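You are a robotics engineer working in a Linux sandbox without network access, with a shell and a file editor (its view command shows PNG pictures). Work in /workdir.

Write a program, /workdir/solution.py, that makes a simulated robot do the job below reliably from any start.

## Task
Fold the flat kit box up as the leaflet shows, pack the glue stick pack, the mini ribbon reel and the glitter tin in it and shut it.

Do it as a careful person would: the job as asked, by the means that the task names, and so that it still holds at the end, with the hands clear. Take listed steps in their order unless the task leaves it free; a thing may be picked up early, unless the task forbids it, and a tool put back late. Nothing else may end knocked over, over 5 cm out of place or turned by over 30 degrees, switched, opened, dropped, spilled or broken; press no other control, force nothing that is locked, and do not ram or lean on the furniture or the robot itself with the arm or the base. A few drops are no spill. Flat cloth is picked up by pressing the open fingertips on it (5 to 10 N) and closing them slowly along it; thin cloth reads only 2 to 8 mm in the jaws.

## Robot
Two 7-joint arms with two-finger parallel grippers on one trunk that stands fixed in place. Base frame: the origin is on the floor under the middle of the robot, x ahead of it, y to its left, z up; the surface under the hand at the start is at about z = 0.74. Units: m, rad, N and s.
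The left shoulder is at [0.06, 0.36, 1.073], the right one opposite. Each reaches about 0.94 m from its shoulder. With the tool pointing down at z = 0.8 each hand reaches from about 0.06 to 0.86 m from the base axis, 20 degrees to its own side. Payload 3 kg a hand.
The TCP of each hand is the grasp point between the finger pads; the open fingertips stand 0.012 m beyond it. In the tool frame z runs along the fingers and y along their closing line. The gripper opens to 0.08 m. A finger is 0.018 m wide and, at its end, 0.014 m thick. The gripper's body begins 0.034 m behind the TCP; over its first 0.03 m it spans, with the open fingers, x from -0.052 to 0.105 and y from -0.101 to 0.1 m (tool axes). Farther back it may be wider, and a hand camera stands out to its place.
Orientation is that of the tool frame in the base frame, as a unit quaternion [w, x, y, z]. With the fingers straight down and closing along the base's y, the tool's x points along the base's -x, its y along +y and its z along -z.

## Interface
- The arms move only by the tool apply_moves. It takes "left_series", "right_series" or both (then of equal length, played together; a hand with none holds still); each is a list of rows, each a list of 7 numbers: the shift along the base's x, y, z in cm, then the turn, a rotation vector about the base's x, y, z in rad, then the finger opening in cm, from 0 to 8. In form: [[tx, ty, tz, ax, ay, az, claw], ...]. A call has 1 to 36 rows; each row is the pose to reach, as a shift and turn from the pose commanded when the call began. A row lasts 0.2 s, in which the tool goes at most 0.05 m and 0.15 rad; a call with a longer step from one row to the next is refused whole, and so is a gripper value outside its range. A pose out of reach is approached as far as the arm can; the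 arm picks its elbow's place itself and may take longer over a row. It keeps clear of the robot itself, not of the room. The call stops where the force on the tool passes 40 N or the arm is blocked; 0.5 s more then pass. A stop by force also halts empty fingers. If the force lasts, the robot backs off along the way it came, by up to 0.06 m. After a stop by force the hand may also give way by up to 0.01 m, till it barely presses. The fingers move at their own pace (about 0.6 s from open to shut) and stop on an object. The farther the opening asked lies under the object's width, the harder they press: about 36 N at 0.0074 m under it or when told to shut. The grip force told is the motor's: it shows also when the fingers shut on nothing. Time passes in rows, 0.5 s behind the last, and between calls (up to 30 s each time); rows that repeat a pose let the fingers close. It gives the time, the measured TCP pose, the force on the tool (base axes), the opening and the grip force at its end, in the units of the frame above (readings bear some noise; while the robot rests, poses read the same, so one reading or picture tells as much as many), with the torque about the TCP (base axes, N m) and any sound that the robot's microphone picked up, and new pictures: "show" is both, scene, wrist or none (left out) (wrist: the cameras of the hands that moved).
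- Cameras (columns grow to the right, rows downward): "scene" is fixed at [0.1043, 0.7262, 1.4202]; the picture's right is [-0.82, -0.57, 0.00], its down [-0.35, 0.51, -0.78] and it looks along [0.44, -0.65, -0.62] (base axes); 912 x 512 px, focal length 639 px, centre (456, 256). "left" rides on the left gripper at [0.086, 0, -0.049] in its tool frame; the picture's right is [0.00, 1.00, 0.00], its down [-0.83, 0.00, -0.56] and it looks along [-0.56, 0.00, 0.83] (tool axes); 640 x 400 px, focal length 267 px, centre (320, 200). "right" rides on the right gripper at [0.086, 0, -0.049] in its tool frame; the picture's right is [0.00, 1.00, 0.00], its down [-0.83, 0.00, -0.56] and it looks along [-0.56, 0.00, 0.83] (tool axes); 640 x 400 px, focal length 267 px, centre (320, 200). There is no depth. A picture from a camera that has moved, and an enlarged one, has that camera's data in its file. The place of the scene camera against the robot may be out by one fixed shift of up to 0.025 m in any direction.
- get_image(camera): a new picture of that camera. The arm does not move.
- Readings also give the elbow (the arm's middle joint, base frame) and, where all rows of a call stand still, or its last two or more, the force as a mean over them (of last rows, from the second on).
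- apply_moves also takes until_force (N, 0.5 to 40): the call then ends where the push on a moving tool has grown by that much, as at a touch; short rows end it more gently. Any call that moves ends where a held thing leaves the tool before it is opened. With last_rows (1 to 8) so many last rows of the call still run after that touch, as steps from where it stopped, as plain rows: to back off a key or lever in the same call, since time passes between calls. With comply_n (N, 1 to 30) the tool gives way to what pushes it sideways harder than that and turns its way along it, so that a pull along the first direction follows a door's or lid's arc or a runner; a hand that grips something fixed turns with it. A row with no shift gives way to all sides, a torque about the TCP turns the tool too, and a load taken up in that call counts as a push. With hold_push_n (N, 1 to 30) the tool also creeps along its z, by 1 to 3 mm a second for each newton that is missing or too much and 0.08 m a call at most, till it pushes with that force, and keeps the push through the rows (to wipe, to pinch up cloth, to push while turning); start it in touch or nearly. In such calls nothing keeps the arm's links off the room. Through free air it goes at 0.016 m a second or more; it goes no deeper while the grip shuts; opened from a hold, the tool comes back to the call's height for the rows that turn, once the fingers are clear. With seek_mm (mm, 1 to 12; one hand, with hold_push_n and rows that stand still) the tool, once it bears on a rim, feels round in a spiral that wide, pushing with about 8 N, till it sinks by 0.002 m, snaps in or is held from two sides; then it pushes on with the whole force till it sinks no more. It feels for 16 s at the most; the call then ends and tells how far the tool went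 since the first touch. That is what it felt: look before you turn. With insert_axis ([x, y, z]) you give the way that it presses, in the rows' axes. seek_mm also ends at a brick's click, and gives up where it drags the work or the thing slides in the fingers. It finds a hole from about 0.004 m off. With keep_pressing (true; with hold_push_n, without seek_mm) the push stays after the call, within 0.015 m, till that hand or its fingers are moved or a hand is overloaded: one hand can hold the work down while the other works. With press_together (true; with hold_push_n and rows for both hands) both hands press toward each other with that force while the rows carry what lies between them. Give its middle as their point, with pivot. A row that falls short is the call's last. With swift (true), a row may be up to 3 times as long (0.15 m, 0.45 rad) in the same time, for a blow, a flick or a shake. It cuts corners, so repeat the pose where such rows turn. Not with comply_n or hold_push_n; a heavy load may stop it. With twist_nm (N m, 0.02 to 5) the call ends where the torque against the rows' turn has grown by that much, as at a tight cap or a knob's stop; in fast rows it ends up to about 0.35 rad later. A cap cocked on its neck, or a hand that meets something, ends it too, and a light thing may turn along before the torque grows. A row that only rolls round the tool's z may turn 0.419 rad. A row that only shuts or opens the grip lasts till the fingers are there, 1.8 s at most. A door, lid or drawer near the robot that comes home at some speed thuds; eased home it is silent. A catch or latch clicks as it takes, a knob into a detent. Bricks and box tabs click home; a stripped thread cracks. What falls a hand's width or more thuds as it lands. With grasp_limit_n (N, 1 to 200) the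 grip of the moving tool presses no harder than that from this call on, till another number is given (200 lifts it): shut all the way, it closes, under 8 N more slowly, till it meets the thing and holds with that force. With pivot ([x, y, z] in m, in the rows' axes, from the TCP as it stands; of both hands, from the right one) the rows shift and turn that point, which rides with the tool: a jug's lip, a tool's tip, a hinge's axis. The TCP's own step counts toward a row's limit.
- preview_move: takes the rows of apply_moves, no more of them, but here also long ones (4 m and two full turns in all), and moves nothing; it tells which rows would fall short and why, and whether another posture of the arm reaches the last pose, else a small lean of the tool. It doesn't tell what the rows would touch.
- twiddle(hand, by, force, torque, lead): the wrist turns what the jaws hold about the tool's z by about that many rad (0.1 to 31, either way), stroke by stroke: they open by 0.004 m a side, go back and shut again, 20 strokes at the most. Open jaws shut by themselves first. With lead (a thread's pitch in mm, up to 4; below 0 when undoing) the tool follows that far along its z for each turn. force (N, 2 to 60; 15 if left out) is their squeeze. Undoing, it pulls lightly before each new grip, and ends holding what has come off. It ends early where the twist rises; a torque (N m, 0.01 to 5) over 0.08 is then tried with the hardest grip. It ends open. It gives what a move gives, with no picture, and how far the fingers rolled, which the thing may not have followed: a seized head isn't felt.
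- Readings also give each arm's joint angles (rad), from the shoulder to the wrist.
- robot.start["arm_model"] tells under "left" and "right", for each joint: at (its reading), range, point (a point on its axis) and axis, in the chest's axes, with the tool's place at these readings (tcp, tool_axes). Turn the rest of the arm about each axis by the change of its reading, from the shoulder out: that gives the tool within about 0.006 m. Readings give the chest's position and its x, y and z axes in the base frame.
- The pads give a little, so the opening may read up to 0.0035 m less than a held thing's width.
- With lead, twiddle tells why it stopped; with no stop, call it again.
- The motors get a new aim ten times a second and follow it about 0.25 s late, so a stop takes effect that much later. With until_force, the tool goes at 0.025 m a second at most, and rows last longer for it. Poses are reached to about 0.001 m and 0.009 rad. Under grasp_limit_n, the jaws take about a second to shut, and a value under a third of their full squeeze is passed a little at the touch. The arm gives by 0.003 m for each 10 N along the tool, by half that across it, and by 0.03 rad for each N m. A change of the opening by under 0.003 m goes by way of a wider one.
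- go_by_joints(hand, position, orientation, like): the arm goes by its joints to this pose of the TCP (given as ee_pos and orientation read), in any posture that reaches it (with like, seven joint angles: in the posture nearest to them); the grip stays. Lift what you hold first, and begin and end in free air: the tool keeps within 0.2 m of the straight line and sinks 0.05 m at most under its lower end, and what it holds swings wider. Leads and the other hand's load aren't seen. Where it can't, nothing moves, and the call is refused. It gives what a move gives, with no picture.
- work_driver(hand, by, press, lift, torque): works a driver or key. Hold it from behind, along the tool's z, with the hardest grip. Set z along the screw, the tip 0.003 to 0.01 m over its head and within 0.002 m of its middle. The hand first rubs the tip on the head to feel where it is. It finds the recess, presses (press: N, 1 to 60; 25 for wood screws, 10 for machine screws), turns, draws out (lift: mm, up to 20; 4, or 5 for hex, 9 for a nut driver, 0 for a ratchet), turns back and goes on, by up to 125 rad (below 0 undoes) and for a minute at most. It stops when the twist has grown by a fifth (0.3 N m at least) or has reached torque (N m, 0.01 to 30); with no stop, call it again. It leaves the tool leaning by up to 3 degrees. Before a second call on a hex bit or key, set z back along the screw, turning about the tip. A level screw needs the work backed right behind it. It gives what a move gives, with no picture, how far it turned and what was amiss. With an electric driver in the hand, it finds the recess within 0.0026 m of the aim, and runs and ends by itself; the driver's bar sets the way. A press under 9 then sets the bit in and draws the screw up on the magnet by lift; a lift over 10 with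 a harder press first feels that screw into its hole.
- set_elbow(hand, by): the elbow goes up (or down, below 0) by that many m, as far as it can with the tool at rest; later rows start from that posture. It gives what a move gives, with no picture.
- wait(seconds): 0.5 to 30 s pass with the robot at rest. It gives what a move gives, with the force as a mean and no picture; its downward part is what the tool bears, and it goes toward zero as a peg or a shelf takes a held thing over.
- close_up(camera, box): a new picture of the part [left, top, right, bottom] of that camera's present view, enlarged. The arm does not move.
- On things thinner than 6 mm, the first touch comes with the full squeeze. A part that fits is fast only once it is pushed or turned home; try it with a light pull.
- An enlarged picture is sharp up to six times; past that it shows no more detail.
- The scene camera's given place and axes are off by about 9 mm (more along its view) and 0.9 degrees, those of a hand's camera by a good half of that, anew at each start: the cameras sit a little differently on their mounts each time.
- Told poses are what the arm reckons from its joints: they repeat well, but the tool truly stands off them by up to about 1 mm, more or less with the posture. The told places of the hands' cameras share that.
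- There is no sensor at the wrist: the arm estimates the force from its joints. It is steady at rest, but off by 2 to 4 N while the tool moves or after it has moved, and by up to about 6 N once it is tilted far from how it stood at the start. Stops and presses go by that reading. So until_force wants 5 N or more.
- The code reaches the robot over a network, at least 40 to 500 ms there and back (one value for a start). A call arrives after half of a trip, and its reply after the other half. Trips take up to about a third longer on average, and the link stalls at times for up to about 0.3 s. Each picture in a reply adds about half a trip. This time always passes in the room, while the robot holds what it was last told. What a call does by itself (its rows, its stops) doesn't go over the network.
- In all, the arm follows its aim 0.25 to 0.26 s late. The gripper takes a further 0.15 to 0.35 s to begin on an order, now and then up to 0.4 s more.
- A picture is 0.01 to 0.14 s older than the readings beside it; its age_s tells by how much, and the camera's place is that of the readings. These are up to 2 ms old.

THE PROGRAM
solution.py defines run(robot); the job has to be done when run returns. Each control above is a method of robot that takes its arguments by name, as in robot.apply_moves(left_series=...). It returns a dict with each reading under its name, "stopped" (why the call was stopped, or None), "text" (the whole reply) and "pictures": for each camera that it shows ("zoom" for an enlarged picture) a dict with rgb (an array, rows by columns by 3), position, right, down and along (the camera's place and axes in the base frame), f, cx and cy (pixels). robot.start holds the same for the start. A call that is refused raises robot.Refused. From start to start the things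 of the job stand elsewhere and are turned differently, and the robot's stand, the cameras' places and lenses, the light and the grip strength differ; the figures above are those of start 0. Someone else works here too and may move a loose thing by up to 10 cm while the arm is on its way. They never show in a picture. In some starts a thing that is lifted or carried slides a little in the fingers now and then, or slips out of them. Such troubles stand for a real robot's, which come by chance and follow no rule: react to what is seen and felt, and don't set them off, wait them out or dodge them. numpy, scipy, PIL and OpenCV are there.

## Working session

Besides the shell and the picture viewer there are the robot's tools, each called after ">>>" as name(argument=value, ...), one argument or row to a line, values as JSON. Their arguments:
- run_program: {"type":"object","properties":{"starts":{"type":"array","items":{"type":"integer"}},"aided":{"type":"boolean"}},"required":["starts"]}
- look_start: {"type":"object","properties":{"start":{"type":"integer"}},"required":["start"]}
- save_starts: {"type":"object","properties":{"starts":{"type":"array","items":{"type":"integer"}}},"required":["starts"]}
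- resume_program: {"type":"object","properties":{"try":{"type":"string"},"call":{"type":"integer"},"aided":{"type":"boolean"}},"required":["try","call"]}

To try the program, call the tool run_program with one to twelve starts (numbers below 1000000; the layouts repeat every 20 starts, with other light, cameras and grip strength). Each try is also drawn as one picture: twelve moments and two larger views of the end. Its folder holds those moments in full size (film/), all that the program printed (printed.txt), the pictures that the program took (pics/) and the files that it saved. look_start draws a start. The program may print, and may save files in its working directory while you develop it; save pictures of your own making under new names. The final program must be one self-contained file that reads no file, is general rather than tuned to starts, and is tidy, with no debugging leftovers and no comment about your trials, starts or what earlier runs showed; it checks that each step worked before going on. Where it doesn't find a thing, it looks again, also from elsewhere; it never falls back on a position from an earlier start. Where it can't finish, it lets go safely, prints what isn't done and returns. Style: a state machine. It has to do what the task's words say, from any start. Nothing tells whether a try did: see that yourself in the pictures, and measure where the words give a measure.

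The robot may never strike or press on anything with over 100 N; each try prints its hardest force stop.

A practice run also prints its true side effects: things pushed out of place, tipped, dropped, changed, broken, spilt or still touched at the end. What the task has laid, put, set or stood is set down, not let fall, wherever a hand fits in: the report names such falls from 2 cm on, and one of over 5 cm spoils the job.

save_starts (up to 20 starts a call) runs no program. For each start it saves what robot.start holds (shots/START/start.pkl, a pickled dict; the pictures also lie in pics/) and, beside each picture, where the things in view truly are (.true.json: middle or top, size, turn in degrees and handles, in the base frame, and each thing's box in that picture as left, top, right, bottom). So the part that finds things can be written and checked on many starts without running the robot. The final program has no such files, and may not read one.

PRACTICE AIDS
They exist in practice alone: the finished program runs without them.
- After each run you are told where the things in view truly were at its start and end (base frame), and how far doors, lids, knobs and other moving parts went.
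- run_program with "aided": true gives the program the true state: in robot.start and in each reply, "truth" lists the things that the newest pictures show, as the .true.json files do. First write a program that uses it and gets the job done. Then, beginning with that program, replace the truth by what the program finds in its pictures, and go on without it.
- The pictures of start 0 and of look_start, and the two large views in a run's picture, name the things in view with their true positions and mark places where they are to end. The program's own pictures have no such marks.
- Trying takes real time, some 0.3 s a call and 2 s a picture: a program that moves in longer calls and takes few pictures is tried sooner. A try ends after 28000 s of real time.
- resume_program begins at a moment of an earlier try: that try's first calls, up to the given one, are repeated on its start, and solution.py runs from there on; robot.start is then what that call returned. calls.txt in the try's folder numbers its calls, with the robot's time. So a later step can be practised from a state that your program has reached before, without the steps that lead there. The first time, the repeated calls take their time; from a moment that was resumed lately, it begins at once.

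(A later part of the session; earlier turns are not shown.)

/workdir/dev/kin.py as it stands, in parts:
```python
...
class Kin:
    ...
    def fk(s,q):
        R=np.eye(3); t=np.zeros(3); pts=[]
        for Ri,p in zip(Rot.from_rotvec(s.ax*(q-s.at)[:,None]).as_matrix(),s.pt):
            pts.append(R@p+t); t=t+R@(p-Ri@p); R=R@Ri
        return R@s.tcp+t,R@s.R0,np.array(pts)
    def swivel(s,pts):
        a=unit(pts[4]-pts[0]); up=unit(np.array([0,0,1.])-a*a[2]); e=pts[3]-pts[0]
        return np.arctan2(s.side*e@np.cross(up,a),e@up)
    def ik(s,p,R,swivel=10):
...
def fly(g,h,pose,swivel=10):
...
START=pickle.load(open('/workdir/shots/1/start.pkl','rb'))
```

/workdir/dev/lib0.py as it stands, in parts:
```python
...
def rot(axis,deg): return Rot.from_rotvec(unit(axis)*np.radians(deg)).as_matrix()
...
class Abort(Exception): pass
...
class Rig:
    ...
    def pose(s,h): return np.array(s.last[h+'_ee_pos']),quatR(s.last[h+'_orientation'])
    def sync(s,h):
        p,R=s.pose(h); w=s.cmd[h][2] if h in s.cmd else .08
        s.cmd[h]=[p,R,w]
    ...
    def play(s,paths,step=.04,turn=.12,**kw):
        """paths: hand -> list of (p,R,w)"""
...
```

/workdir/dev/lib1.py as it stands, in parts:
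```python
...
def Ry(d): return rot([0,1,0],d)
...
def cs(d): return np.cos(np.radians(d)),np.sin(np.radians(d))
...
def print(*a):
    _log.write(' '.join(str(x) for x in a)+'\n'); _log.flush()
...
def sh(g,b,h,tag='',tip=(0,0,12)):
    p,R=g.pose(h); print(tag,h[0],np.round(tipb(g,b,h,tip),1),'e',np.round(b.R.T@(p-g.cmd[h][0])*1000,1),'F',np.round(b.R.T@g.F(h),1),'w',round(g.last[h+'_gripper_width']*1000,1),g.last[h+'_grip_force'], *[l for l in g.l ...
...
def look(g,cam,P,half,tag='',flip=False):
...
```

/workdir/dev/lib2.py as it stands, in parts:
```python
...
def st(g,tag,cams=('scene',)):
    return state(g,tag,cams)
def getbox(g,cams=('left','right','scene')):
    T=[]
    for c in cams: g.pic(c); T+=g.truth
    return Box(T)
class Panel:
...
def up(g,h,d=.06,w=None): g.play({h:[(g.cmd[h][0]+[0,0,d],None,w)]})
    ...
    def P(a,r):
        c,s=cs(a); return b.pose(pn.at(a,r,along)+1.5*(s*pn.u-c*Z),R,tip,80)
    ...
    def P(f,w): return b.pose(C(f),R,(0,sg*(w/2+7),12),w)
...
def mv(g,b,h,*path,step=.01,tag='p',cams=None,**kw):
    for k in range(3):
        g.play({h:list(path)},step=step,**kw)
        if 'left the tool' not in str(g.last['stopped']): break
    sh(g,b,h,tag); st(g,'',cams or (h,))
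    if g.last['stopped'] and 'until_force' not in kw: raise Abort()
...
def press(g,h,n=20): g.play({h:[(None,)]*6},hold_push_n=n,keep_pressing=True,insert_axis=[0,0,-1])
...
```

```bash
cd /workdir; cat > dev/t1.py <<'E'
exec(open('dev/lib0.py').read()); exec(open('dev/kin.py').read())
Z=np.array([0,0,1.]); X=np.array([1.,0,0]); Y=np.array([0,1.,0])
def tip_to(d,a): return rot(np.cross(Z,d),a)
def tool(cam,lean=0,toward=None,tilt=0):
    cam=np.asarray(cam,float); R=tip_to(cam,lean)@np.column_stack([cam,np.cross(-Z,cam),-Z])
    return R if toward is None else tip_to(toward,tilt)@R
if __name__=='__main__':
  K=Kin(START,'left')
  for cam,nm in((Y,'+Y'),(-Y,'-Y')):
    for x in (.29,.33,.37,.42):
      for y in (.32,.42,.5):
        o=[]
        for t in (23,-14):
            q,e=K.ik(np.array([x,y,.77]),tool(cam,0,-X,t)); o.append(f"{np.round(q,1)} {e:.2f}")
        print(nm,x,y,*o)
E
python3 dev/t1.py
```

```text
+Y 0.29 0.32 [-0.4  0.2  0.5  2.9 -2.7  0.3  1.1] 1.82 [ 1.9  0.9 -1.2  2.9  1.4  1.  -2.3] 0.36
+Y 0.29 0.42 [ 1.3  0.6 -1.   2.9  2.4  0.5 -3.5] 4.05 [-1.9  0.8  1.2  2.9 -1.4  0.9 -0.9] 0.17
+Y 0.29 0.5 [ 1.1  0.8 -1.1  2.9  2.2  0.8 -3.5] 3.77 [-1.4  0.2  0.7  2.9 -0.9  0.4 -1.4] 0.00
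+Y 0.33 0.32 [-0.8  0.3  0.8  2.9 -2.7  0.4  1. ] 0.00 [ 0.9  0.2 -0.6  2.9  0.6  0.4 -1.9] 0.01
+Y 0.33 0.42 [ 1.3  0.6 -1.1  2.9  2.4  0.6 -3.5] 1.50 [-1.   0.2  0.6  2.9 -0.7  0.4 -1.3] 0.00
+Y 0.33 0.5 [ 1.2  0.9 -1.2  2.9  2.2  0.9 -3.5] 1.14 [-1.2  0.3  0.6  2.8 -0.7  0.4 -1.4] 0.00
+Y 0.37 0.32 [ 1.   0.5 -1.   2.9 -0.9 -0.4 -0.5] 4.30 [-0.5  0.3  0.5  2.8 -0.3  0.4 -1.2] 0.02
+Y 0.37 0.42 [ 1.3  0.7 -1.1  2.8  2.4  0.6 -3.5] 0.02 [-0.9  0.3  0.6  2.8 -0.6  0.4 -1.3] 0.00
+Y 0.37 0.5 [ 1.2  0.9 -1.2  2.8  2.2  0.9 -3.5] 0.04 [-1.   0.3  0.5  2.7 -0.6  0.5 -1.5] 0.00
+Y 0.42 0.32 [ 0.5  0.4 -0.3  2.9 -0.1 -0.4 -1.3] 2.24 [-0.5  0.3  0.5  2.6 -0.3  0.5 -1.2] 0.00
+Y 0.42 0.42 [-0.5  0.4  0.3  2.9  0.  -0.4 -1.9] 2.04 [-0.7  0.3  0.5  2.6 -0.5  0.5 -1.4] 0.00
+Y 0.42 0.5 [-1.   0.5  0.5  2.8 -0.  -0.4 -2.1] 0.89 [-0.9  0.4  0.4  2.6 -0.5  0.5 -1.5] 0.00
-Y 0.29 0.32 [-0.3  0.5 -0.1  2.9 -0.9 -0.4  1.9] 10.92 [ 1.9  0.9 -1.2  2.9  1.4  1.   0.8] 0.36
-Y 0.29 0.42 [ 0.   0.2 -0.2  2.9  2.7  0.3 -1.3] 1.32 [-1.4  0.3  0.9  2.9 -0.9  0.5  1.9] 1.87
-Y 0.29 0.5 [-1.1  0.2  0.5  2.8  2.6  0.2 -1.7] 0.00 [-1.4  0.2  0.7  2.9 -0.9  0.4  1.7] 0.00
-Y 0.33 0.32 [ 0.2  0.5 -0.2  2.9 -0.4 -0.4  1.9] 8.35 [ 0.9  0.2 -0.6  2.9  0.6  0.4  1.3] 0.01
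-Y 0.33 0.42 [ 0.5  0.2 -0.5  2.8  2.7  0.3 -1.2] 0.01 [-1.   0.2  0.6  2.9 -0.7  0.4  1.9] 0.00
-Y 0.33 0.5 [-0.9  0.3  0.4  2.7  2.7  0.2 -1.6] 0.00 [-1.2  0.3  0.6  2.8 -0.7  0.4  1.7] 0.00
-Y 0.37 0.32 [ 0.4  0.5 -0.3  2.9 -0.2 -0.4  1.9] 5.45 [-0.5  0.3  0.5  2.8 -0.4  0.4  1.9] 0.00
-Y 0.37 0.42 [ 0.3  0.3 -0.3  2.7  2.7  0.3 -1.2] 0.01 [-0.9  0.3  0.6  2.8 -0.6  0.4  1.8] 0.00
-Y 0.37 0.5 [-0.8  0.3  0.4  2.6  2.7  0.2 -1.6] 0.00 [-1.   0.3  0.5  2.7 -0.6  0.5  1.7] 0.00
-Y 0.42 0.32 [ 0.5  0.4 -0.3  2.9 -0.1 -0.4  1.9] 2.24 [-0.5  0.3  0.5  2.6 -0.3  0.5  1.9] 0.00
-Y 0.42 0.42 [-0.5  0.4  0.3  2.9  0.  -0.4  1.3] 2.04 [-0.7  0.3  0.5  2.6 -0.5  0.5  1.8] 0.00
-Y 0.42 0.5 [-1.   0.5  0.5  2.8 -0.  -0.4  1. ] 0.89 [-0.9  0.4  0.4  2.6 -0.5  0.5  1.6] 0.00
```

```bash
cd /workdir; cat > dev/t2.py <<'E'
exec(open('dev/t1.py').read().split("if __name__")[0])
def ik2(K,p,R,n=30,seed=0):
    rng=np.random.default_rng(seed); out=[]
    for i in range(n):
        q0=np.array([rng.uniform(-1.5,1.5),rng.uniform(0,1.5),rng.uniform(-1.5,1.5),2.3,rng.uniform(-1.5,1.5),.7,rng.uniform(-3,1.5)])
        def res(q):
            pp,RR,pts=K.fk(q); m=np.minimum(q-K.lim[:,0],K.lim[:,1]-q)
            return np.r_[(pp-p)*300,Rot.from_matrix(RR@R.T).as_rotvec()*60,np.maximum(0,.7-m)**2]
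        r=least_squares(res,q0,bounds=(K.lim[:,0],K.lim[:,1]),max_nfev=80); q=r.x
        if np.linalg.norm(r.fun[:6])<.05: out.append((np.minimum(q-K.lim[:,0],K.lim[:,1]-q).min(),q,np.degrees(K.swivel(K.fk(q)[2])),K.fk(q)[2][3]))
    return sorted(out,key=lambda t:-t[0])
if __name__=='__main__':
  K=Kin(START,'left')
  for x,y in ((.29,.42),(.33,.42),(.33,.52),(.40,.42),(.48,.42)):
    for t in (23,12):
        o=ik2(K,np.array([x,y,.77]),tool(Y,0,-X,t),10)
        for m,q,s,e in o[:2]: print(x,y,t,round(m,2),np.round(q,1),round(s),np.round(e,2))
E
python3 dev/t2.py
```

```text
0.29 0.42 23 0.06 [-2.1  0.8  1.   3.  -2.6  0.5 -0.2] 42 [-0.01  0.61  1.27]
0.29 0.42 23 0.06 [-2.1  0.8  1.   3.  -2.6  0.5 -0.2] 42 [-0.01  0.61  1.27]
0.29 0.42 12 0.17 [-1.5  0.4  0.8  2.9 -2.5  0.2  0.2] 16 [0.14 0.52 1.35]
0.29 0.42 12 0.17 [-1.5  0.4  0.8  2.9 -2.5  0.2  0.2] 16 [0.14 0.52 1.35]
0.33 0.42 23 0.15 [-1.9  0.7  1.   2.9 -2.6  0.4 -0.1] 38 [0.05 0.61 1.28]
0.33 0.42 23 0.15 [-1.9  0.7  1.   2.9 -2.6  0.4 -0.1] 38 [0.05 0.61 1.28]
0.33 0.42 12 0.28 [-1.2  0.4  0.6  2.8 -2.4  0.1  0.2] 12 [0.17 0.5  1.35]
0.33 0.42 12 0.28 [-1.2  0.4  0.6  2.8 -2.4  0.1  0.2] 12 [0.17 0.5  1.35]
0.33 0.52 23 0.31 [-2.1  0.7  0.9  2.7 -2.4  0.3 -0.4] 35 [0.   0.61 1.28]
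0.33 0.52 23 0.31 [-2.1  0.7  0.9  2.7 -2.4  0.3 -0.4] 35 [0.   0.61 1.28]
0.33 0.52 12 0.41 [-1.3  0.4  0.4  2.6 -2.3 -0.  -0.1] 9 [0.15 0.54 1.33]
0.33 0.52 12 0.41 [-1.3  0.4  0.4  2.6 -2.3 -0.  -0.1] 9 [0.15 0.54 1.33]
0.4 0.42 23 0.34 [-1.6  0.7  1.   2.7 -2.4  0.4  0. ] 33 [0.13 0.59 1.29]
0.4 0.42 23 0.34 [-1.6  0.7  1.   2.7 -2.4  0.4  0. ] 33 [0.13 0.59 1.29]
0.4 0.42 12 0.47 [-0.6  0.4  0.2  2.6 -2.3 -0.   0.3] 5 [0.23 0.46 1.34]
0.4 0.42 12 0.47 [-0.6  0.4  0.2  2.6 -2.3 -0.   0.3] 5 [0.23 0.46 1.34]
0.48 0.42 23 0.56 [-1.2  0.6  0.8  2.5 -2.3  0.3  0.1] 25 [0.2  0.56 1.29]
0.48 0.42 23 0.56 [-1.2  0.6  0.8  2.5 -2.3  0.3  0.1] 25 [0.2  0.56 1.29]
0.48 0.42 12 0.53 [-0.9  0.5  0.5  2.5 -1.6  0.1 -0.5] 12 [0.23 0.5  1.32]
0.48 0.42 12 0.53 [-0.9  0.5  0.5  2.5 -1.6  0.1 -0.5] 12 [0.23 0.5  1.32]
```

```bash
cd /workdir; cat >> dev/lib2.py <<'E'

def turned(b,o,Rb,pose):
    R=b.R@Rb@b.R.T; c=b.P(*o); return (c+R@(pose[0]-c),R@pose[1],pose[2])
def mv2(g,b,paths,step=.004,tag='p',**kw):
    g.play(paths,step=step,**kw)
    for h in paths: sh(g,b,h,tag)
    st(g,'',('left',))
    if g.last['stopped']: raise Abort()
def wing(g,b,s,piv,top=175,L=38,by=225,roll=22):
    h='left'; o=np.array([s*82,by,1.5]); u=s*X
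    p0=b.pose((0,-78,20),tool(-X,0),(0,0,12),0)
    rl=lambda r,pose: turned(b,(-s*piv,0,0),Ry(-s*r),pose)
    def T(x,z,t,w,finger):
        R=tool(Y,0,u,t); sg=np.sign(R[:,1]@u)*finger
        return b.pose(o+x*u+z*Z,R,(0,sg*w/2,12),w)
    def W(th,dz=0,c=15,gap=0):
        cc,sn=cs(th); v=np.array([L*cc+1.5*sn+8,L*sn-1.5*cc-1.5]); n=np.linalg.norm(v)
        t=np.degrees(np.arcsin(c/n)-np.arctan2(v[1],v[0]))
        return T(-8,dz+1.5+max(0,-14*cs(t)[1]),t,np.sqrt(n*n-c*c)+gap,-1)
    def A(th,t,w,r=29):
        cc,sn=cs(th); E=np.array([L*cc+1.5*sn,L*sn-1.5*cc])
        q=E-(L-r)*np.array(cs(t)[::-1]) if th<90-t else np.array([r*cc+1.5*sn,r*sn-1.5*cc])
        return T(q[0],q[1],t,w,1)
    first=rl(roll,W(0,70,gap=10)); fly(g,h,first)
    g.play({'right':[rl(r,p0) for r in np.linspace(0,roll,4)]+[(None,)]}); sh(g,b,'right','rolled'); st(g,'',(h,))
    def both(*a,**k): mv2(g,b,{'left':[rl(r,q) for r,q in a],'right':[rl(r,p0) for r,q in a]},**k)
    mv(g,b,h,rl(roll,W(0,1,gap=16)),step=.02,tag='down')
    both((roll,W(0,1)),(roll,W(5,1)),(roll*.85,W(10,1)),(roll*.6,W(20,1)),step=.005)
    both((roll*.3,W(30,1)),(0,W(42,1)),step=.005)
    press(g,'right',25)
    mv(g,b,h,A(50,-10,45,24),A(60,-8,55,25),A(75,-8,65,27),A(90,-8,70),step=.004)
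    mv(g,b,h,*[A(a,-8,70) for a in range(100,151,10)],A(160,-5,70),A(top,0,70),(None,),step=.004,tag='flat')
    mv(g,b,h,*[A(a,0,70,34) for a in (160,140,120,100,80)],step=.01,tag='back')
    up(g,h,.1); st(g,'rest',(h,))
E
cat > dev/p21.py <<'E'
def main(robot):
    g=Rig(robot); b=getbox(g); g.cmd['left'][2]=.07
    wing(g,b,-1,120)
    b=getbox(g)
    wing(g,b,1,88)
    look(g,'scene',b.P(0,120,60),.3,'wings')
E
dev/mk dev/p21.py
```

```text
(no output)
```

>>> resume_program(
  try="048_start1",
  call=305,
  aided=true,
)

```text
start 1: the program ran to its end; ended at 413 s after 4 calls; force stops 0; side effects: kit box front is still touched; kit box inner is still touched; picture: runs/050_start1/film.png
truly, at the start (base frame, m): flat kit box middle [0.463, 0.198, 0.741], turned -1.0 degrees; glue stick pack middle [0.617, -0.156, 0.752], turned 163.0 degrees; flat kit box inside top [0.463, 0.2, 0.743], turned -1.0 degrees; mini ribbon reel middle [0.581, -0.303, 0.753], turned 174.0 degrees; glitter tin middle [0.567, -0.217, 0.753], turned 149.0 degrees; box leaflet middle [0.797, 0.219, 0.873], turned -96.0 degrees; order tray middle [0.59, -0.226, 0.746], turned 159.0 degrees; flat kit box right side middle [0.572, 0.197, 0.741], turned to 0.0 degrees (shut 90.0, open 0.0); flat kit box right back ear middle [0.572, 0.301, 0.741], turned to 0.0 degrees (shut 90.0, open 0.0); flat kit box right front ear middle [0.57, 0.091, 0.741], turned to -0.0 degrees (shut 90.0, open 0.0); flat kit box back wall middle [0.464, 0.303, 0.741], turned to -0.0 degrees (shut 90.0, open 0.0); flat kit box front wall middle [0.461, 0.094, 0.741], turned to -0.0 degrees (shut 90.0, open 0.0); flat kit box right lid wing middle [0.564, 0.404, 0.741], turned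 to 0.0 degrees (shut 90.0, open 0.0); flat kit box wall top middle [0.461, 0.068, 0.741], turned to -0.0 degrees (shut 90.0, open 0.0); flat kit box inner wall middle [0.461, 0.043, 0.741], turned to -0.0 degrees (shut 90.0, open 0.0); purple t-shirt middle [0.832, -0.255, 0.776], its own corners (two of the hem, then the upper outer ends) [[0.832, -0.175, 0.742], [0.843, -0.248, 0.742], [0.74, -0.302, 0.741], [0.915, -0.2, 0.741]], the middle of its top edge [0.819, -0.337, 0.745], 19% lying open
truly, at the end (base frame, m): flat kit box middle [0.427, 0.201, 0.741], turned 1.0 degrees; glue stick pack middle [0.617, -0.156, 0.752], turned 163.0 degrees; flat kit box inside top [0.427, 0.203, 0.743], turned 1.0 degrees; mini ribbon reel middle [0.581, -0.303, 0.753], turned 174.0 degrees; flat kit box front wall middle [0.429, 0.12, 0.764], turned to 90.0 degrees (shut 90.0, open 0.0); flat kit box inner wall middle [0.429, 0.126, 0.764], turned to 87.4 degrees (shut 90.0, open 0.0); flat kit box wall top middle [0.429, 0.123, 0.786], turned to 93.2 degrees (shut 90.0, open 0.0); flat kit box left front ear middle [0.371, 0.122, 0.764], turned to 89.6 degrees (shut 90.0, open 0.0); flat kit box lid flap middle [0.421, 0.478, 0.779], turned to 91.3 degrees (shut 90.0, open 0.0); flat kit box left side middle [0.341, 0.2, 0.764], turned to 90.7 degrees (shut 90.0, open 0.0); flat kit box right side middle [0.513, 0.203, 0.764], turned to 90.7 degrees (shut 90.0, open 0.0); flat kit box lid middle [0.423, 0.404, 0.752], turned to 3.4 degrees (shut 90.0, open 0.0); flat kit box right back ear middle [0.486, 0.281, 0.764], turned to 90.6 degrees (shut 90.0, open 0.0); flat kit box left back ear middle [0.365, 0.279, 0.764], turned to 88.4 degrees (shut 90.0, open 0.0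); flat kit box right lid wing middle [0.522, 0.409, 0.753], turned to 0.1 degrees (shut 90.0, open 0.0); flat kit box left lid wing middle [0.324, 0.405, 0.753], turned to 0.7 degrees (shut 90.0, open 0.0)
truly, parts that move: flat kit box right side turns from 90 (shut) to 0 (open) degrees: 0 at the start, 0 to 90.7 on the way, 90.7 at the end; flat kit box right back ear turns from 90 (shut) to 0 (open) degrees: 0 at the start, 0 to 90.6 on the way, 90.6 at the end; flat kit box right front ear turns from 90 (shut) to 0 (open) degrees: -0 at the start, -0 to -0 on the way, -0 at the end; flat kit box back wall turns from 90 (shut) to 0 (open) degrees: -0 at the start, -0 to -0 on the way, -0 at the end; flat kit box front wall turns from 90 (shut) to 0 (open) degrees: -0 at the start, -0 to 90 on the way, 90 at the end; flat kit box right lid wing turns from 90 (shut) to 0 (open) degrees: 0 at the start, 0 to 0.1 on the way, 0.1 at the end; flat kit box wall top turns from 90 (shut) to 0 (open) degrees: -0 at the start, -0 to 93.2 on the way, 93.2 at the end; flat kit box inner wall turns from 90 (shut) to 0 (open) degrees: -0 at the start, -0 to 87.4 on the way, 87.4 at the end
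```

```bash
cd /workdir; dev/lg
```

```text
IK err 0.18507737268454263
REFUSED left it found no way there; nothing moved
ABORT
308 413.1 s get_image
```

```bash
cd /workdir; python3 - <<'E'
s=open('dev/lib2.py').read()
s=s.replace("R=tool(Y,0,u,t); sg=np.sign(R[:,1]@u)*finger\n        return b.pose(o+x*u+z*Z,R,(0,sg*w/2,12),w)","R=tool(Y,lean,u,t); sg=np.sign(R[:,1]@u)*finger\n        return b.pose(o+x*u+z*Z,R,(8.5,sg*w/2,12),w)")
s=s.replace("L=38,by=225,roll=22)","L=38,by=235,roll=22,lean=10)")
s=s.replace("first=rl(roll,W(0,70,gap=10)); fly","first=rl(roll,W(0,50,gap=10)); fly")
open('dev/lib2.py','w').write(s)
E
cat > dev/p21.py <<'E'
def main(robot):
    g=Rig(robot); b=getbox(g); g.cmd['left'][2]=.07
    b.c+=[0,.08,0]
    g.play({'right':[b.pose((0,-78,20.5),tool(-X,0),(0,0,12),0),(None,)]},step=.02); b=getbox(g)
    wing(g,b,-1,120)
    b=getbox(g)
    wing(g,b,1,88)
    look(g,'scene',b.P(0,120,60),.3,'wings')
E
dev/mk dev/p21.py
```

```text
(no output)
```

>>> resume_program(
  try="048_start1",
  call=305,
  aided=true,
)

```text
start 1: the program ran to its end; ended at 478 s after 50 calls; force stops 0; side effects: kit box front is still touched; kit box inner is still touched; picture: runs/051_start1/film.png
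truly, at the start (base frame, m): flat kit box middle [0.463, 0.198, 0.741], turned -1.0 degrees; glue stick pack middle [0.617, -0.156, 0.752], turned 163.0 degrees; flat kit box inside top [0.463, 0.2, 0.743], turned -1.0 degrees; mini ribbon reel middle [0.581, -0.303, 0.753], turned 174.0 degrees; glitter tin middle [0.567, -0.217, 0.753], turned 149.0 degrees; box leaflet middle [0.797, 0.219, 0.873], turned -96.0 degrees; order tray middle [0.59, -0.226, 0.746], turned 159.0 degrees; flat kit box right side middle [0.572, 0.197, 0.741], turned to 0.0 degrees (shut 90.0, open 0.0); flat kit box right back ear middle [0.572, 0.301, 0.741], turned to 0.0 degrees (shut 90.0, open 0.0); flat kit box right front ear middle [0.57, 0.091, 0.741], turned to -0.0 degrees (shut 90.0, open 0.0); flat kit box back wall middle [0.464, 0.303, 0.741], turned to -0.0 degrees (shut 90.0, open 0.0); flat kit box front wall middle [0.461, 0.094, 0.741], turned to -0.0 degrees (shut 90.0, open 0.0); flat kit box right lid wing middle [0.564, 0.404, 0.741], turned to 0.0 degrees (shut 90.0, open 0.0); flat kit box wall top middle [0.461, 0.068, 0.741], turned to -0.0 degrees (shut 90.0, open 0.0); flat kit box inner wall middle [0.461, 0.043, 0.741], turned to -0.0 degrees (shut 90.0, open 0.0); purple t-shirt middle [0.832, -0.255, 0.776], its own corners (two of the hem, then the upper outer ends) [[0.832, -0.175, 0.742], [0.843, -0.248, 0.742], [0.74, -0.302, 0.741], [0.915, -0.2, 0.741]], the middle of its top edge [0.819, -0.337, 0.745], 19% lying open
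truly, at the end (base frame, m): flat kit box middle [0.428, 0.281, 0.741], turned 0.0 degrees; glue stick pack middle [0.617, -0.156, 0.752], turned 163.0 degrees; flat kit box inside top [0.428, 0.282, 0.743], turned 0.0 degrees; mini ribbon reel middle [0.581, -0.303, 0.753], turned 174.0 degrees; glitter tin middle [0.567, -0.217, 0.753], turned 149.0 degrees; flat kit box front wall middle [0.428, 0.199, 0.764], turned to 90.0 degrees (shut 90.0, open 0.0); flat kit box inner wall middle [0.428, 0.205, 0.764], turned to 86.7 degrees (shut 90.0, open 0.0); flat kit box wall top middle [0.428, 0.203, 0.786], turned to 94.0 degrees (shut 90.0, open 0.0); flat kit box left front ear middle [0.37, 0.202, 0.764], turned to 89.6 degrees (shut 90.0, open 0.0); flat kit box right front ear middle [0.485, 0.202, 0.764], turned to 89.6 degrees (shut 90.0, open 0.0); flat kit box left side middle [0.342, 0.281, 0.764], turned to 90.6 degrees (shut 90.0, open 0.0); flat kit box right side middle [0.514, 0.28, 0.764], turned to 90.6 degrees (shut 90.0, open 0.0); flat kit box lid flap middle [0.429, 0.557, 0.778], turned to 91.1 degrees (shut 90.0, open 0.0); flat kit box right lid wing middle [0.528, 0.486, 0.752], turned to 1.2 degrees (shut 90.0, open 0.0); flat kit box lid middle [0.429, 0.483, 0.752], turned to 3.3 degrees (shut 90.0, open 0.0); flat kit box right back ear middle [0.489, 0.358, 0.764], turned to 90.6 degrees (shut 90.0, open 0.0)
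truly, parts that move: flat kit box right side turns from 90 (shut) to 0 (open) degrees: 0 at the start, 0 to 90.7 on the way, 90.6 at the end; flat kit box right back ear turns from 90 (shut) to 0 (open) degrees: 0 at the start, 0 to 90.6 on the way, 90.6 at the end; flat kit box right front ear turns from 90 (shut) to 0 (open) degrees: -0 at the start, -0 to 89.7 on the way, 89.6 at the end; flat kit box back wall turns from 90 (shut) to 0 (open) degrees: -0 at the start, -0.1 to 3.8 on the way, 2.6 at the end; flat kit box front wall turns from 90 (shut) to 0 (open) degrees: -0 at the start, -0 to 90.3 on the way, 90 at the end; flat kit box right lid wing turns from 90 (shut) to 0 (open) degrees: 0 at the start, 0 to 1.4 on the way, 1.2 at the end; flat kit box wall top turns from 90 (shut) to 0 (open) degrees: -0 at the start, -0 to 94 on the way, 94 at the end; flat kit box inner wall turns from 90 (shut) to 0 (open) degrees: -0 at the start, -0 to 87.4 on the way, 86.7 at the end
```

```bash
cd /workdir; dev/lg
```

```text
rolled r [14. -80.3 53.3] e [-2.1 -2.2 -10.2] F [-2.2 1.1 -0.8] w 9.2 39.3 ## 11 t20 lb=88 Lid=4 fl=91
down l [-87.6 226.9 77.8] e [0.5 0.3 0.3] F [1.3 -1.2 -0.3] w 59.7 0.0 ## 13 t20 lb=88 Lid=3 fl=91
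p l [-88.8 226.4 51.8] e [0.2 -0.2 -0.4] F [0.3 -1.1 0.9] w 42.6 0.0
p r [5.9 -80.5 36.9] e [-1.8 -2.5 -10. ] F [-1.8 -0.1 0.8] w 9.2 38.5 ## 15 t12 lb=88 B=2 Lid=3 fl=91
p l [-93.5 226.8 11.7] e [0.3 0.1 -0.6] F [1.2 -0.7 -0.1] w 41.6 0.5
p r [0.2 -79.4 18.2] e [0.4 -1.4 -1.8] F [-0.2 -2.5 14.5] w 9.2 38.7 ## 17 t0 lb=88 fl=91
p l [-49.8 226.4 27.6] e [0.1 -0.2 0.4] F [0.3 0.1 -1.1] w 70.5 0.0 ## 20 t0 lb=88 B=2 Lid=3 fl=91
flat l [-18.5 227. 7.1] e [-0.3 0.3 0.1] F [-0.6 -1.8 0.4] w 70.5 0.1 ## 22 t0 fl=91
back l [-55.3 226.2 35.7] e [-0.3 -0.5 -0.5] F [0.2 -0.5 -1.5] w 70.5 0.0 ## 24 t0 B=2 Lid=3 fl=91 ## 26 rest t0 lb=88 Lid=3 fl=91
rolled r [-16. -78.9 40.3] e [-2. -0.9 -11.1] F [2. -1. 4.2] w 9.2 39.2 ## 33 t16 lb=88 Lid=4 fl=91
down l [90.6 226.7 64.8] e [0.1 0. -0.7] F [1.2 -2. -0.4] w 59.5 0.1 ## 35 t16 lb=88 Lid=4 fl=91
p l [90. 226.4 44.9] e [0.1 -0.2 -0. ] F [0.5 -1.3 0.6] w 43.6 0.0
p r [-9.6 -79.1 27.3] e [-2.7 -1.1 -12.2] F [0.3 0.5 6.2] w 9.2 38.6 ## 37 t6 B=4 Lid=4 fl=91
p l [93.5 226.6 12.4] e [-0.2 0. 0.1] F [0.2 -0.6 0.4] w 41.5 0.2
p r [-3.1 -76.9 17.1] e [-3.3 1.2 -2.9] F [-8.6 -3.9 21.3] w 9.2 38.6 ## 39 t0 fl=91
p l [49.9 226.6 27.6] e [-0. -0.1 0.4] F [-0.1 -1.6 -0.5] w 70.2 0.1 ## 42 t0 B=2 Lid=3 fl=91
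flat l [18.1 226.8 7.4] e [-0.1 0.2 0.4] F [0.4 -0.4 0.8] w 70.2 0.1 ## 44 t0 Lid=2 fl=91
back l [55. 226.5 36.2] e [-0. -0.2 0. ] F [0.4 -2.3 -1.3] w 70.2 0.2 ## 46 t0 B=3 Lid=3 fl=91 ## 48 rest t0 Lid=3 fl=91 ## 50 wings t0 Lid=3 fl=91
355 477.9 s close_up
```

```bash
cd /workdir; python3 - <<'E'
s=open('dev/lib2.py').read()
s=s.replace("""    press(g,'right',25)
    mv(g,b,h,A(50""","""    mv(g,b,'right',(p0[0]-[0,0,.007],),(None,),tag='press',cams=('left',))
    mv(g,b,h,A(50""")
s=s.replace("""    up(g,h,.1); st(g,'rest',(h,))
E""","XX")
s+="""
def unpress(g,h,d=.009): up(g,h,d); g.play({h:[(None,)]}); g.sync(h)
"""
open('dev/lib2.py','w').write(s)
E
cat > dev/p21.py <<'E'
def main(robot):
    g=Rig(robot); b=getbox(g); g.cmd['left'][2]=.07
    unpress(g,'right',.011); sh(g,b,'right')
    b.c+=[0,.08,0]
    P0=lambda: b.pose((0,-78,20),tool(-X,0),(0,0,12),0)
    g.play({'right':[P0(),(None,)]},step=.02); b=getbox(g); sh(g,b,'right')
    wing(g,b,-1,120)
    g.play({'right':[P0(),(None,)]}); b=getbox(g); sh(g,b,'right')
    wing(g,b,1,88)
    g.play({'right':[P0(),(None,)]})
    look(g,'scene',b.P(0,120,60),.3,'wings')
E
dev/mk dev/p21.py
```

```text
(no output)
```

>>> resume_program(
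  try="048_start1",
  call=305,
  aided=true,
)

```text
start 1: the program ran to its end; ended at 482 s after 56 calls; force stops 0; side effects: kit box front is still touched; kit box inner is still touched; picture: runs/052_start1/film.png
truly, at the start (base frame, m): flat kit box middle [0.463, 0.198, 0.741], turned -1.0 degrees; glue stick pack middle [0.617, -0.156, 0.752], turned 163.0 degrees; flat kit box inside top [0.463, 0.2, 0.743], turned -1.0 degrees; mini ribbon reel middle [0.581, -0.303, 0.753], turned 174.0 degrees; glitter tin middle [0.567, -0.217, 0.753], turned 149.0 degrees; box leaflet middle [0.797, 0.219, 0.873], turned -96.0 degrees; order tray middle [0.59, -0.226, 0.746], turned 159.0 degrees; flat kit box right side middle [0.572, 0.197, 0.741], turned to 0.0 degrees (shut 90.0, open 0.0); flat kit box right back ear middle [0.572, 0.301, 0.741], turned to 0.0 degrees (shut 90.0, open 0.0); flat kit box right front ear middle [0.57, 0.091, 0.741], turned to -0.0 degrees (shut 90.0, open 0.0); flat kit box back wall middle [0.464, 0.303, 0.741], turned to -0.0 degrees (shut 90.0, open 0.0); flat kit box front wall middle [0.461, 0.094, 0.741], turned to -0.0 degrees (shut 90.0, open 0.0); flat kit box right lid wing middle [0.564, 0.404, 0.741], turned to 0.0 degrees (shut 90.0, open 0.0); flat kit box wall top middle [0.461, 0.068, 0.741], turned to -0.0 degrees (shut 90.0, open 0.0); flat kit box inner wall middle [0.461, 0.043, 0.741], turned to -0.0 degrees (shut 90.0, open 0.0); purple t-shirt middle [0.832, -0.255, 0.776], its own corners (two of the hem, then the upper outer ends) [[0.832, -0.175, 0.742], [0.843, -0.248, 0.742], [0.74, -0.302, 0.741], [0.915, -0.2, 0.741]], the middle of its top edge [0.819, -0.337, 0.745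], 19% lying open
truly, at the end (base frame, m): flat kit box middle [0.429, 0.282, 0.742], turned 1.0 degrees; glue stick pack middle [0.617, -0.156, 0.752], turned 163.0 degrees; flat kit box inside top [0.429, 0.284, 0.744], turned 1.0 degrees; mini ribbon reel middle [0.581, -0.303, 0.753], turned 174.0 degrees; glitter tin middle [0.567, -0.217, 0.753], turned 149.0 degrees; flat kit box front wall middle [0.431, 0.2, 0.765], turned to 89.5 degrees (shut 90.0, open 0.0); flat kit box inner wall middle [0.43, 0.207, 0.765], turned to 87.4 degrees (shut 90.0, open 0.0); flat kit box wall top middle [0.431, 0.204, 0.787], turned to 93.2 degrees (shut 90.0, open 0.0); flat kit box left front ear middle [0.373, 0.203, 0.765], turned to 89.6 degrees (shut 90.0, open 0.0); flat kit box right front ear middle [0.488, 0.205, 0.764], turned to 89.6 degrees (shut 90.0, open 0.0); flat kit box left side middle [0.343, 0.28, 0.765], turned to 90.6 degrees (shut 90.0, open 0.0); flat kit box right side middle [0.515, 0.284, 0.764], turned to 90.6 degrees (shut 90.0, open 0.0); flat kit box lid flap middle [0.424, 0.56, 0.767], turned to 91.1 degrees (shut 90.0, open 0.0); flat kit box right lid wing middle [0.524, 0.49, 0.746], turned to 1.4 degrees (shut 90.0, open 0.0); flat kit box lid middle [0.425, 0.485, 0.746], turned to -0.0 degrees (shut 90.0, open 0.0); flat kit box right back ear middle [0.488, 0.361, 0.764], turned to 90.6 degrees (shut 90.0, open 0.0)
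truly, parts that move: flat kit box right side turns from 90 (shut) to 0 (open) degrees: 0 at the start, 0 to 90.7 on the way, 90.6 at the end; flat kit box right back ear turns from 90 (shut) to 0 (open) degrees: 0 at the start, 0 to 90.6 on the way, 90.6 at the end; flat kit box right front ear turns from 90 (shut) to 0 (open) degrees: -0 at the start, -0 to 89.6 on the way, 89.6 at the end; flat kit box back wall turns from 90 (shut) to 0 (open) degrees: -0 at the start, -0.5 to 4 on the way, 2.1 at the end; flat kit box front wall turns from 90 (shut) to 0 (open) degrees: -0 at the start, -0 to 90 on the way, 89.5 at the end; flat kit box right lid wing turns from 90 (shut) to 0 (open) degrees: 0 at the start, 0 to 3.4 on the way, 1.4 at the end; flat kit box wall top turns from 90 (shut) to 0 (open) degrees: -0 at the start, -0 to 93.4 on the way, 93.2 at the end; flat kit box inner wall turns from 90 (shut) to 0 (open) degrees: -0 at the start, -0 to 87.5 on the way, 87.4 at the end
```

```bash
cd /workdir; dev/lg
```

```text
 r [-2.3 -80.2 19.5] F [0. 1.5 -0.4] w 9.4 39.3
 r [0. -77.9 20.1] e [-0. 0.6 0.1] F [-0.8 -0.4 0. ] w 9.2 38.8
rolled r [16.6 -77.6 63.3] e [0.4 0.4 -0.2] F [-1.7 2.3 -1. ] w 9.2 38.7 ## 13 t23 lb=88 B=4 Lid=4 fl=91
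down l [-88.4 226.7 77.7] e [-0.2 0. 0.2] F [1.7 -1.5 1.4] w 59.8 0.5 ## 15 t23 lb=88 fl=91
p l [-89.1 226.7 52.5] e [-0.1 -0. 0.3] F [-0.6 -0.4 -0.9] w 42.9 0.6
p r [8.4 -77.8 46.7] e [0.7 0.2 -0.2] F [-0.7 -0.9 -0.2] w 9.2 38.7 ## 17 t14 lb=88 fl=91
p l [-93.9 226.4 12.1] e [-0.1 -0.2 -0.2] F [1.1 -2.5 2.8] w 40.8 0.0
p r [0.9 -77.2 20.8] e [0.9 0.8 0.8] F [-0.5 1.2 1.6] w 9.2 39.0 ## 19 t0 lb=88 lw=2 fl=91
press r [0.5 -76.9 18.7] e [0.5 1.1 5.7] F [-2.5 -3. 11.4] w 9.2 39.0 ## 21 t0 lb=88 lw=2 fl=91
p l [-50. 226.6 27.6] e [-0.1 -0. 0.4] F [-0.4 -0.4 -0.2] w 72.8 0.0 ## 23 t0 lb=88 B=2 Lid=3 fl=91
flat l [-18.5 226.8 7. ] e [-0.3 0.2 -0. ] F [0.5 0.2 -1.4] w 69.8 0.0 ## 25 t0 fl=91
back l [-55. 226.8 36.8] e [0.1 0.2 0.6] F [1.2 -0.3 0.8] w 69.8 0.0 ## 27 t0 B=2 Lid=3 fl=91 ## 29 rest t0 lb=88 Lid=3 fl=91
 r [-0.5 -78.1 19.2] e [0.6 -0.1 -0.8] F [0.2 0.8 0.3] w 9.2 39.2
rolled r [-13.1 -77.6 51.1] e [0.8 0.5 -0.4] F [2. 0.1 -1.4] w 9.2 39.1 ## 37 t22 lb=88 Lid=4 fl=91
down l [90.6 226.8 65.5] e [0.1 0.1 -0. ] F [0.5 -0.7 2.8] w 59.9 0.1 ## 39 t21 B=4 Lid=-4 fl=91
p l [90. 226.7 44.6] e [0.2 -0. -0.2] F [1.6 0.1 2. ] w 43.9 0.7
p r [-7.3 -77.7 39.3] e [-0.4 0.2 -0.2] F [-0.3 -1. 0.2] w 9.4 38.7 ## 41 t12 B=3 Lid=-3 rw=3 fl=91
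p l [93.9 226.9 12.7] e [0.1 0.2 0.4] F [-1.4 -1.6 -0.5] w 41.0 0.1
p r [0.4 -77.5 20.6] e [0.4 0.5 0.6] F [-0.4 -0.2 2.6] w 9.2 38.9 ## 43 t1 fl=91
press r [0.5 -77. 18.5] e [0.4 1. 5.5] F [-3.6 -2.9 11.9] w 9.2 38.7 ## 45 t0 fl=91
p l [49.7 226.4 27.6] e [-0.2 -0.2 0.4] F [0.2 -0.8 0.1] w 69.9 0.1 ## 47 t0 B=2 fl=91
flat l [17.8 227.1 7.2] e [-0.5 0.5 0.2] F [0.6 -1.3 -1.4] w 69.9 0.2 ## 49 t0 fl=91
back l [55.3 226.9 36.2] e [0.2 0.4 0. ] F [-1. -0.9 -0.1] w 69.9 0.0 ## 51 t0 B=2 fl=91 ## 53 rest t0 fl=91 ## 56 wings t0 fl=91
361 482.0 s close_up
```

```bash
cd /workdir; cat > dev/pv <<'E'
#!/usr/bin/env python3
import sys,glob,subprocess
from PIL import Image
d=subprocess.check_output('/workdir/dev/last').decode().strip()
fs=[f for a in sys.argv[1:] for f in sorted(glob.glob(d+'pics/'+a+'*.png'))]
print([f.split('/')[-1] for f in fs])
n=len(fs); c=min(n,3); W=Image.new('RGB',(640*c,400*((n+c-1)//c)))
for k,f in enumerate(fs): W.paste(Image.open(f).resize((640,400)),(640*(k%c),400*(k//c)))
W.save('/workdir/pics/tmp.png')
E
chmod +x dev/pv; ls $(dev/last)pics/*.png | xargs -n1 basename | tr '\n' ' '
```

```text
353_zoom.png 354_left.png 355_right.png 356_scene.png 360_left.png 361_right.png 362_scene.png 366_left.png 368_left.png 370_left.png 372_left.png 374_left.png 377_left.png 379_left.png 381_left.png 383_left.png 385_left.png 386_right.png 387_scene.png 391_left.png 393_left.png 395_left.png 397_left.png 399_left.png 401_left.png 404_left.png 406_left.png 408_left.png 410_scene.png 411_zoom.png 
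```

```bash
cd /workdir; dev/pv 366 368 370 391 393 395
```

```text
['366_left.png', '368_left.png', '370_left.png', '391_left.png', '393_left.png', '395_left.png']
```

View /workdir/pics/tmp.png

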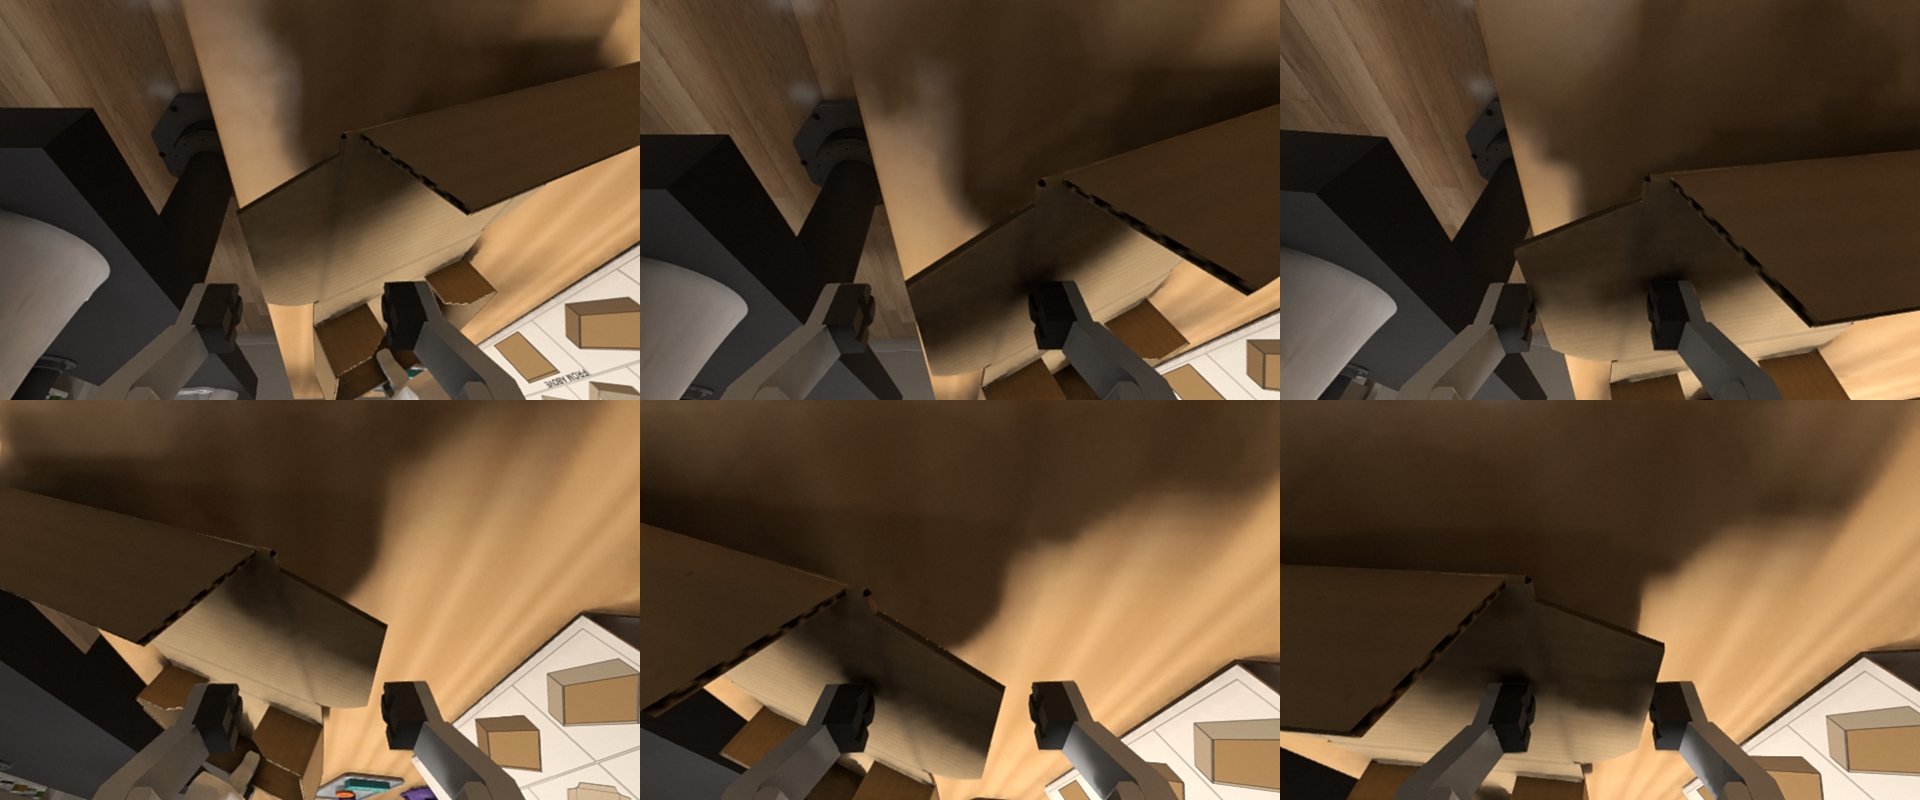

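```bash
cd /workdir; cat >> dev/lib2.py <<'E'

def wing(g,b,s,piv,top=175,L=38,by=235,roll=38,lean=10,psi=48):
    h='left'; o=np.array([s*82,by,1.5]); u=s*X
    p0=b.pose((0,-78,20),tool(-X,0),(0,0,12),0)
    rl=lambda r,pose: turned(b,(-s*piv,0,0),Ry(-s*r),pose)
    def T(x,z,t,w):
        R=tool(Y,lean,u,t); sg=np.sign(R[:,1]@u)
        return b.pose(o+x*u+z*Z,R,(4,sg*w/2,12),w)
    def W(th,c=14,gap=0,w=None):
        cc,sn=cs(th); E=np.array([L*cc+1.5*sn,L*sn-1.5*cc]); t=psi-th; ct,s_t=cs(t)
        q=E-c*np.array([s_t,ct])+gap*np.array([ct,-s_t])
        return T(q[0],q[1]+.5,t,w or (3+c*cs(psi)[0])/cs(psi)[1]-1)
    def A(th,t,w,r=29):
        cc,sn=cs(th); E=np.array([L*cc+1.5*sn,L*sn-1.5*cc])
        q=E-(L-r)*np.array(cs(t)[::-1]) if th<90-t else np.array([r*cc+1.5*sn,r*sn-1.5*cc])
        return T(q[0],q[1],t,w)
    fly(g,h,rl(roll,W(0,-40,6,56)))
    g.play({'right':[rl(r,p0) for r in np.linspace(0,roll,5)]+[(None,)]}); sh(g,b,'right','rolled')
    def both(*a,**k): mv2(g,b,{'left':[rl(r,q) for r,q in a],'right':[rl(r,p0) for r,q in a]},**k)
    mv(g,b,h,rl(roll,W(0,14,6,56)),rl(roll,W(0,14,2,35)),rl(roll,W(0)),(None,),step=.02,tag='down')
    both(*[(roll*(1-a/60),W(a)) for a in (5,10,15,20,30)],step=.008)
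    both(*[(roll*(1-a/60),W(a)) for a in (40,50,60)],step=.008)
    press(g,'right',28); sh(g,b,'right','press')
    mv(g,b,h,A(60,-12,35,24),A(65,-8,55,25),A(75,-8,65,27),A(90,-8,70),step=.004)
    mv(g,b,h,*[A(a,-8,70) for a in range(100,151,10)],A(160,-5,70),A(top,0,70),(None,),step=.004,tag='flat')
    mv(g,b,h,*[A(a,0,70,34) for a in (160,140,120,100,80)],step=.01,tag='back')
    up(g,h,.1); st(g,'rest',(h,)); unpress(g,'right',.012); sh(g,b,'right')
E
dev/mk dev/p21.py
```

```text
(no output)
```

>>> resume_program(
  try="048_start1",
  call=305,
  aided=true,
)

```text
start 1: the program ran to its end; ended at 468 s after 42 calls; force stops 0; side effects: kit box front is still touched; kit box inner is still touched; kit box right dust is still touched; picture: runs/053_start1/film.png
truly, at the start (base frame, m): flat kit box middle [0.463, 0.198, 0.741], turned -1.0 degrees; glue stick pack middle [0.617, -0.156, 0.752], turned 163.0 degrees; flat kit box inside top [0.463, 0.2, 0.743], turned -1.0 degrees; mini ribbon reel middle [0.581, -0.303, 0.753], turned 174.0 degrees; glitter tin middle [0.567, -0.217, 0.753], turned 149.0 degrees; box leaflet middle [0.797, 0.219, 0.873], turned -96.0 degrees; order tray middle [0.59, -0.226, 0.746], turned 159.0 degrees; flat kit box right side middle [0.572, 0.197, 0.741], turned to 0.0 degrees (shut 90.0, open 0.0); flat kit box right back ear middle [0.572, 0.301, 0.741], turned to 0.0 degrees (shut 90.0, open 0.0); flat kit box right front ear middle [0.57, 0.091, 0.741], turned to -0.0 degrees (shut 90.0, open 0.0); flat kit box back wall middle [0.464, 0.303, 0.741], turned to -0.0 degrees (shut 90.0, open 0.0); flat kit box front wall middle [0.461, 0.094, 0.741], turned to -0.0 degrees (shut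 90.0, open 0.0); flat kit box right lid wing middle [0.564, 0.404, 0.741], turned to 0.0 degrees (shut 90.0, open 0.0); flat kit box wall top middle [0.461, 0.068, 0.741], turned to -0.0 degrees (shut 90.0, open 0.0); flat kit box inner wall middle [0.461, 0.043, 0.741], turned to -0.0 degrees (shut 90.0, open 0.0); purple t-shirt middle [0.832, -0.255, 0.776], its own corners (two of the hem, then the upper outer ends) [[0.832, -0.175, 0.742], [0.843, -0.248, 0.742], [0.74, -0.302, 0.741], [0.915, -0.2, 0.741]], the middle of its top edge [0.819, -0.337, 0.745], 19% lying open
truly, at the end (base frame, m): flat kit box middle [0.428, 0.28, 0.744], turned 0.0 degrees; glue stick pack middle [0.617, -0.156, 0.752], turned 163.0 degrees; flat kit box inside top [0.428, 0.282, 0.746], turned 0.0 degrees; mini ribbon reel middle [0.581, -0.303, 0.753], turned 174.0 degrees; glitter tin middle [0.567, -0.217, 0.753], turned 149.0 degrees; flat kit box front wall middle [0.427, 0.199, 0.767], turned to 89.5 degrees (shut 90.0, open 0.0); flat kit box inner wall middle [0.427, 0.205, 0.767], turned to 87.4 degrees (shut 90.0, open 0.0); flat kit box wall top middle [0.427, 0.202, 0.789], turned to 93.2 degrees (shut 90.0, open 0.0); flat kit box right lid wing middle [0.517, 0.485, 0.771], turned to 65.2 degrees (shut 90.0, open 0.0); flat kit box left front ear middle [0.37, 0.202, 0.765], turned to 89.6 degrees (shut 90.0, open 0.0); flat kit box lid middle [0.429, 0.483, 0.753], turned to -3.2 degrees (shut 90.0, open 0.0); flat kit box lid flap middle [0.428, 0.558, 0.775], turned to 91.1 degrees (shut 90.0, open 0.0); flat kit box left side middle [0.341, 0.281, 0.764], turned to 90.6 degrees (shut 90.0, open 0.0); flat kit box right side middle [0.514, 0.28, 0.769],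 turned to 90.6 degrees (shut 90.0, open 0.0); flat kit box right back ear middle [0.489, 0.358, 0.768], turned to 90.5 degrees (shut 90.0, open 0.0); flat kit box back wall middle [0.429, 0.385, 0.746], turned to 6.6 degrees (shut 90.0, open 0.0)
truly, parts that move: flat kit box right side turns from 90 (shut) to 0 (open) degrees: 0 at the start, 0 to 90.7 on the way, 90.6 at the end; flat kit box right back ear turns from 90 (shut) to 0 (open) degrees: 0 at the start, 0 to 90.6 on the way, 90.5 at the end; flat kit box right front ear turns from 90 (shut) to 0 (open) degrees: -0 at the start, -0 to 89.6 on the way, 89.6 at the end; flat kit box back wall turns from 90 (shut) to 0 (open) degrees: -0 at the start, -1.3 to 13.1 on the way, 6.6 at the end; flat kit box front wall turns from 90 (shut) to 0 (open) degrees: -0 at the start, -0 to 90.4 on the way, 89.5 at the end; flat kit box right lid wing turns from 90 (shut) to 0 (open) degrees: 0 at the start, 0 to 65.6 on the way, 65.2 at the end; flat kit box wall top turns from 90 (shut) to 0 (open) degrees: -0 at the start, -0 to 93.7 on the way, 93.2 at the end; flat kit box inner wall turns from 90 (shut) to 0 (open) degrees: -0 at the start, -0 to 87.4 on the way, 87.4 at the end
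```

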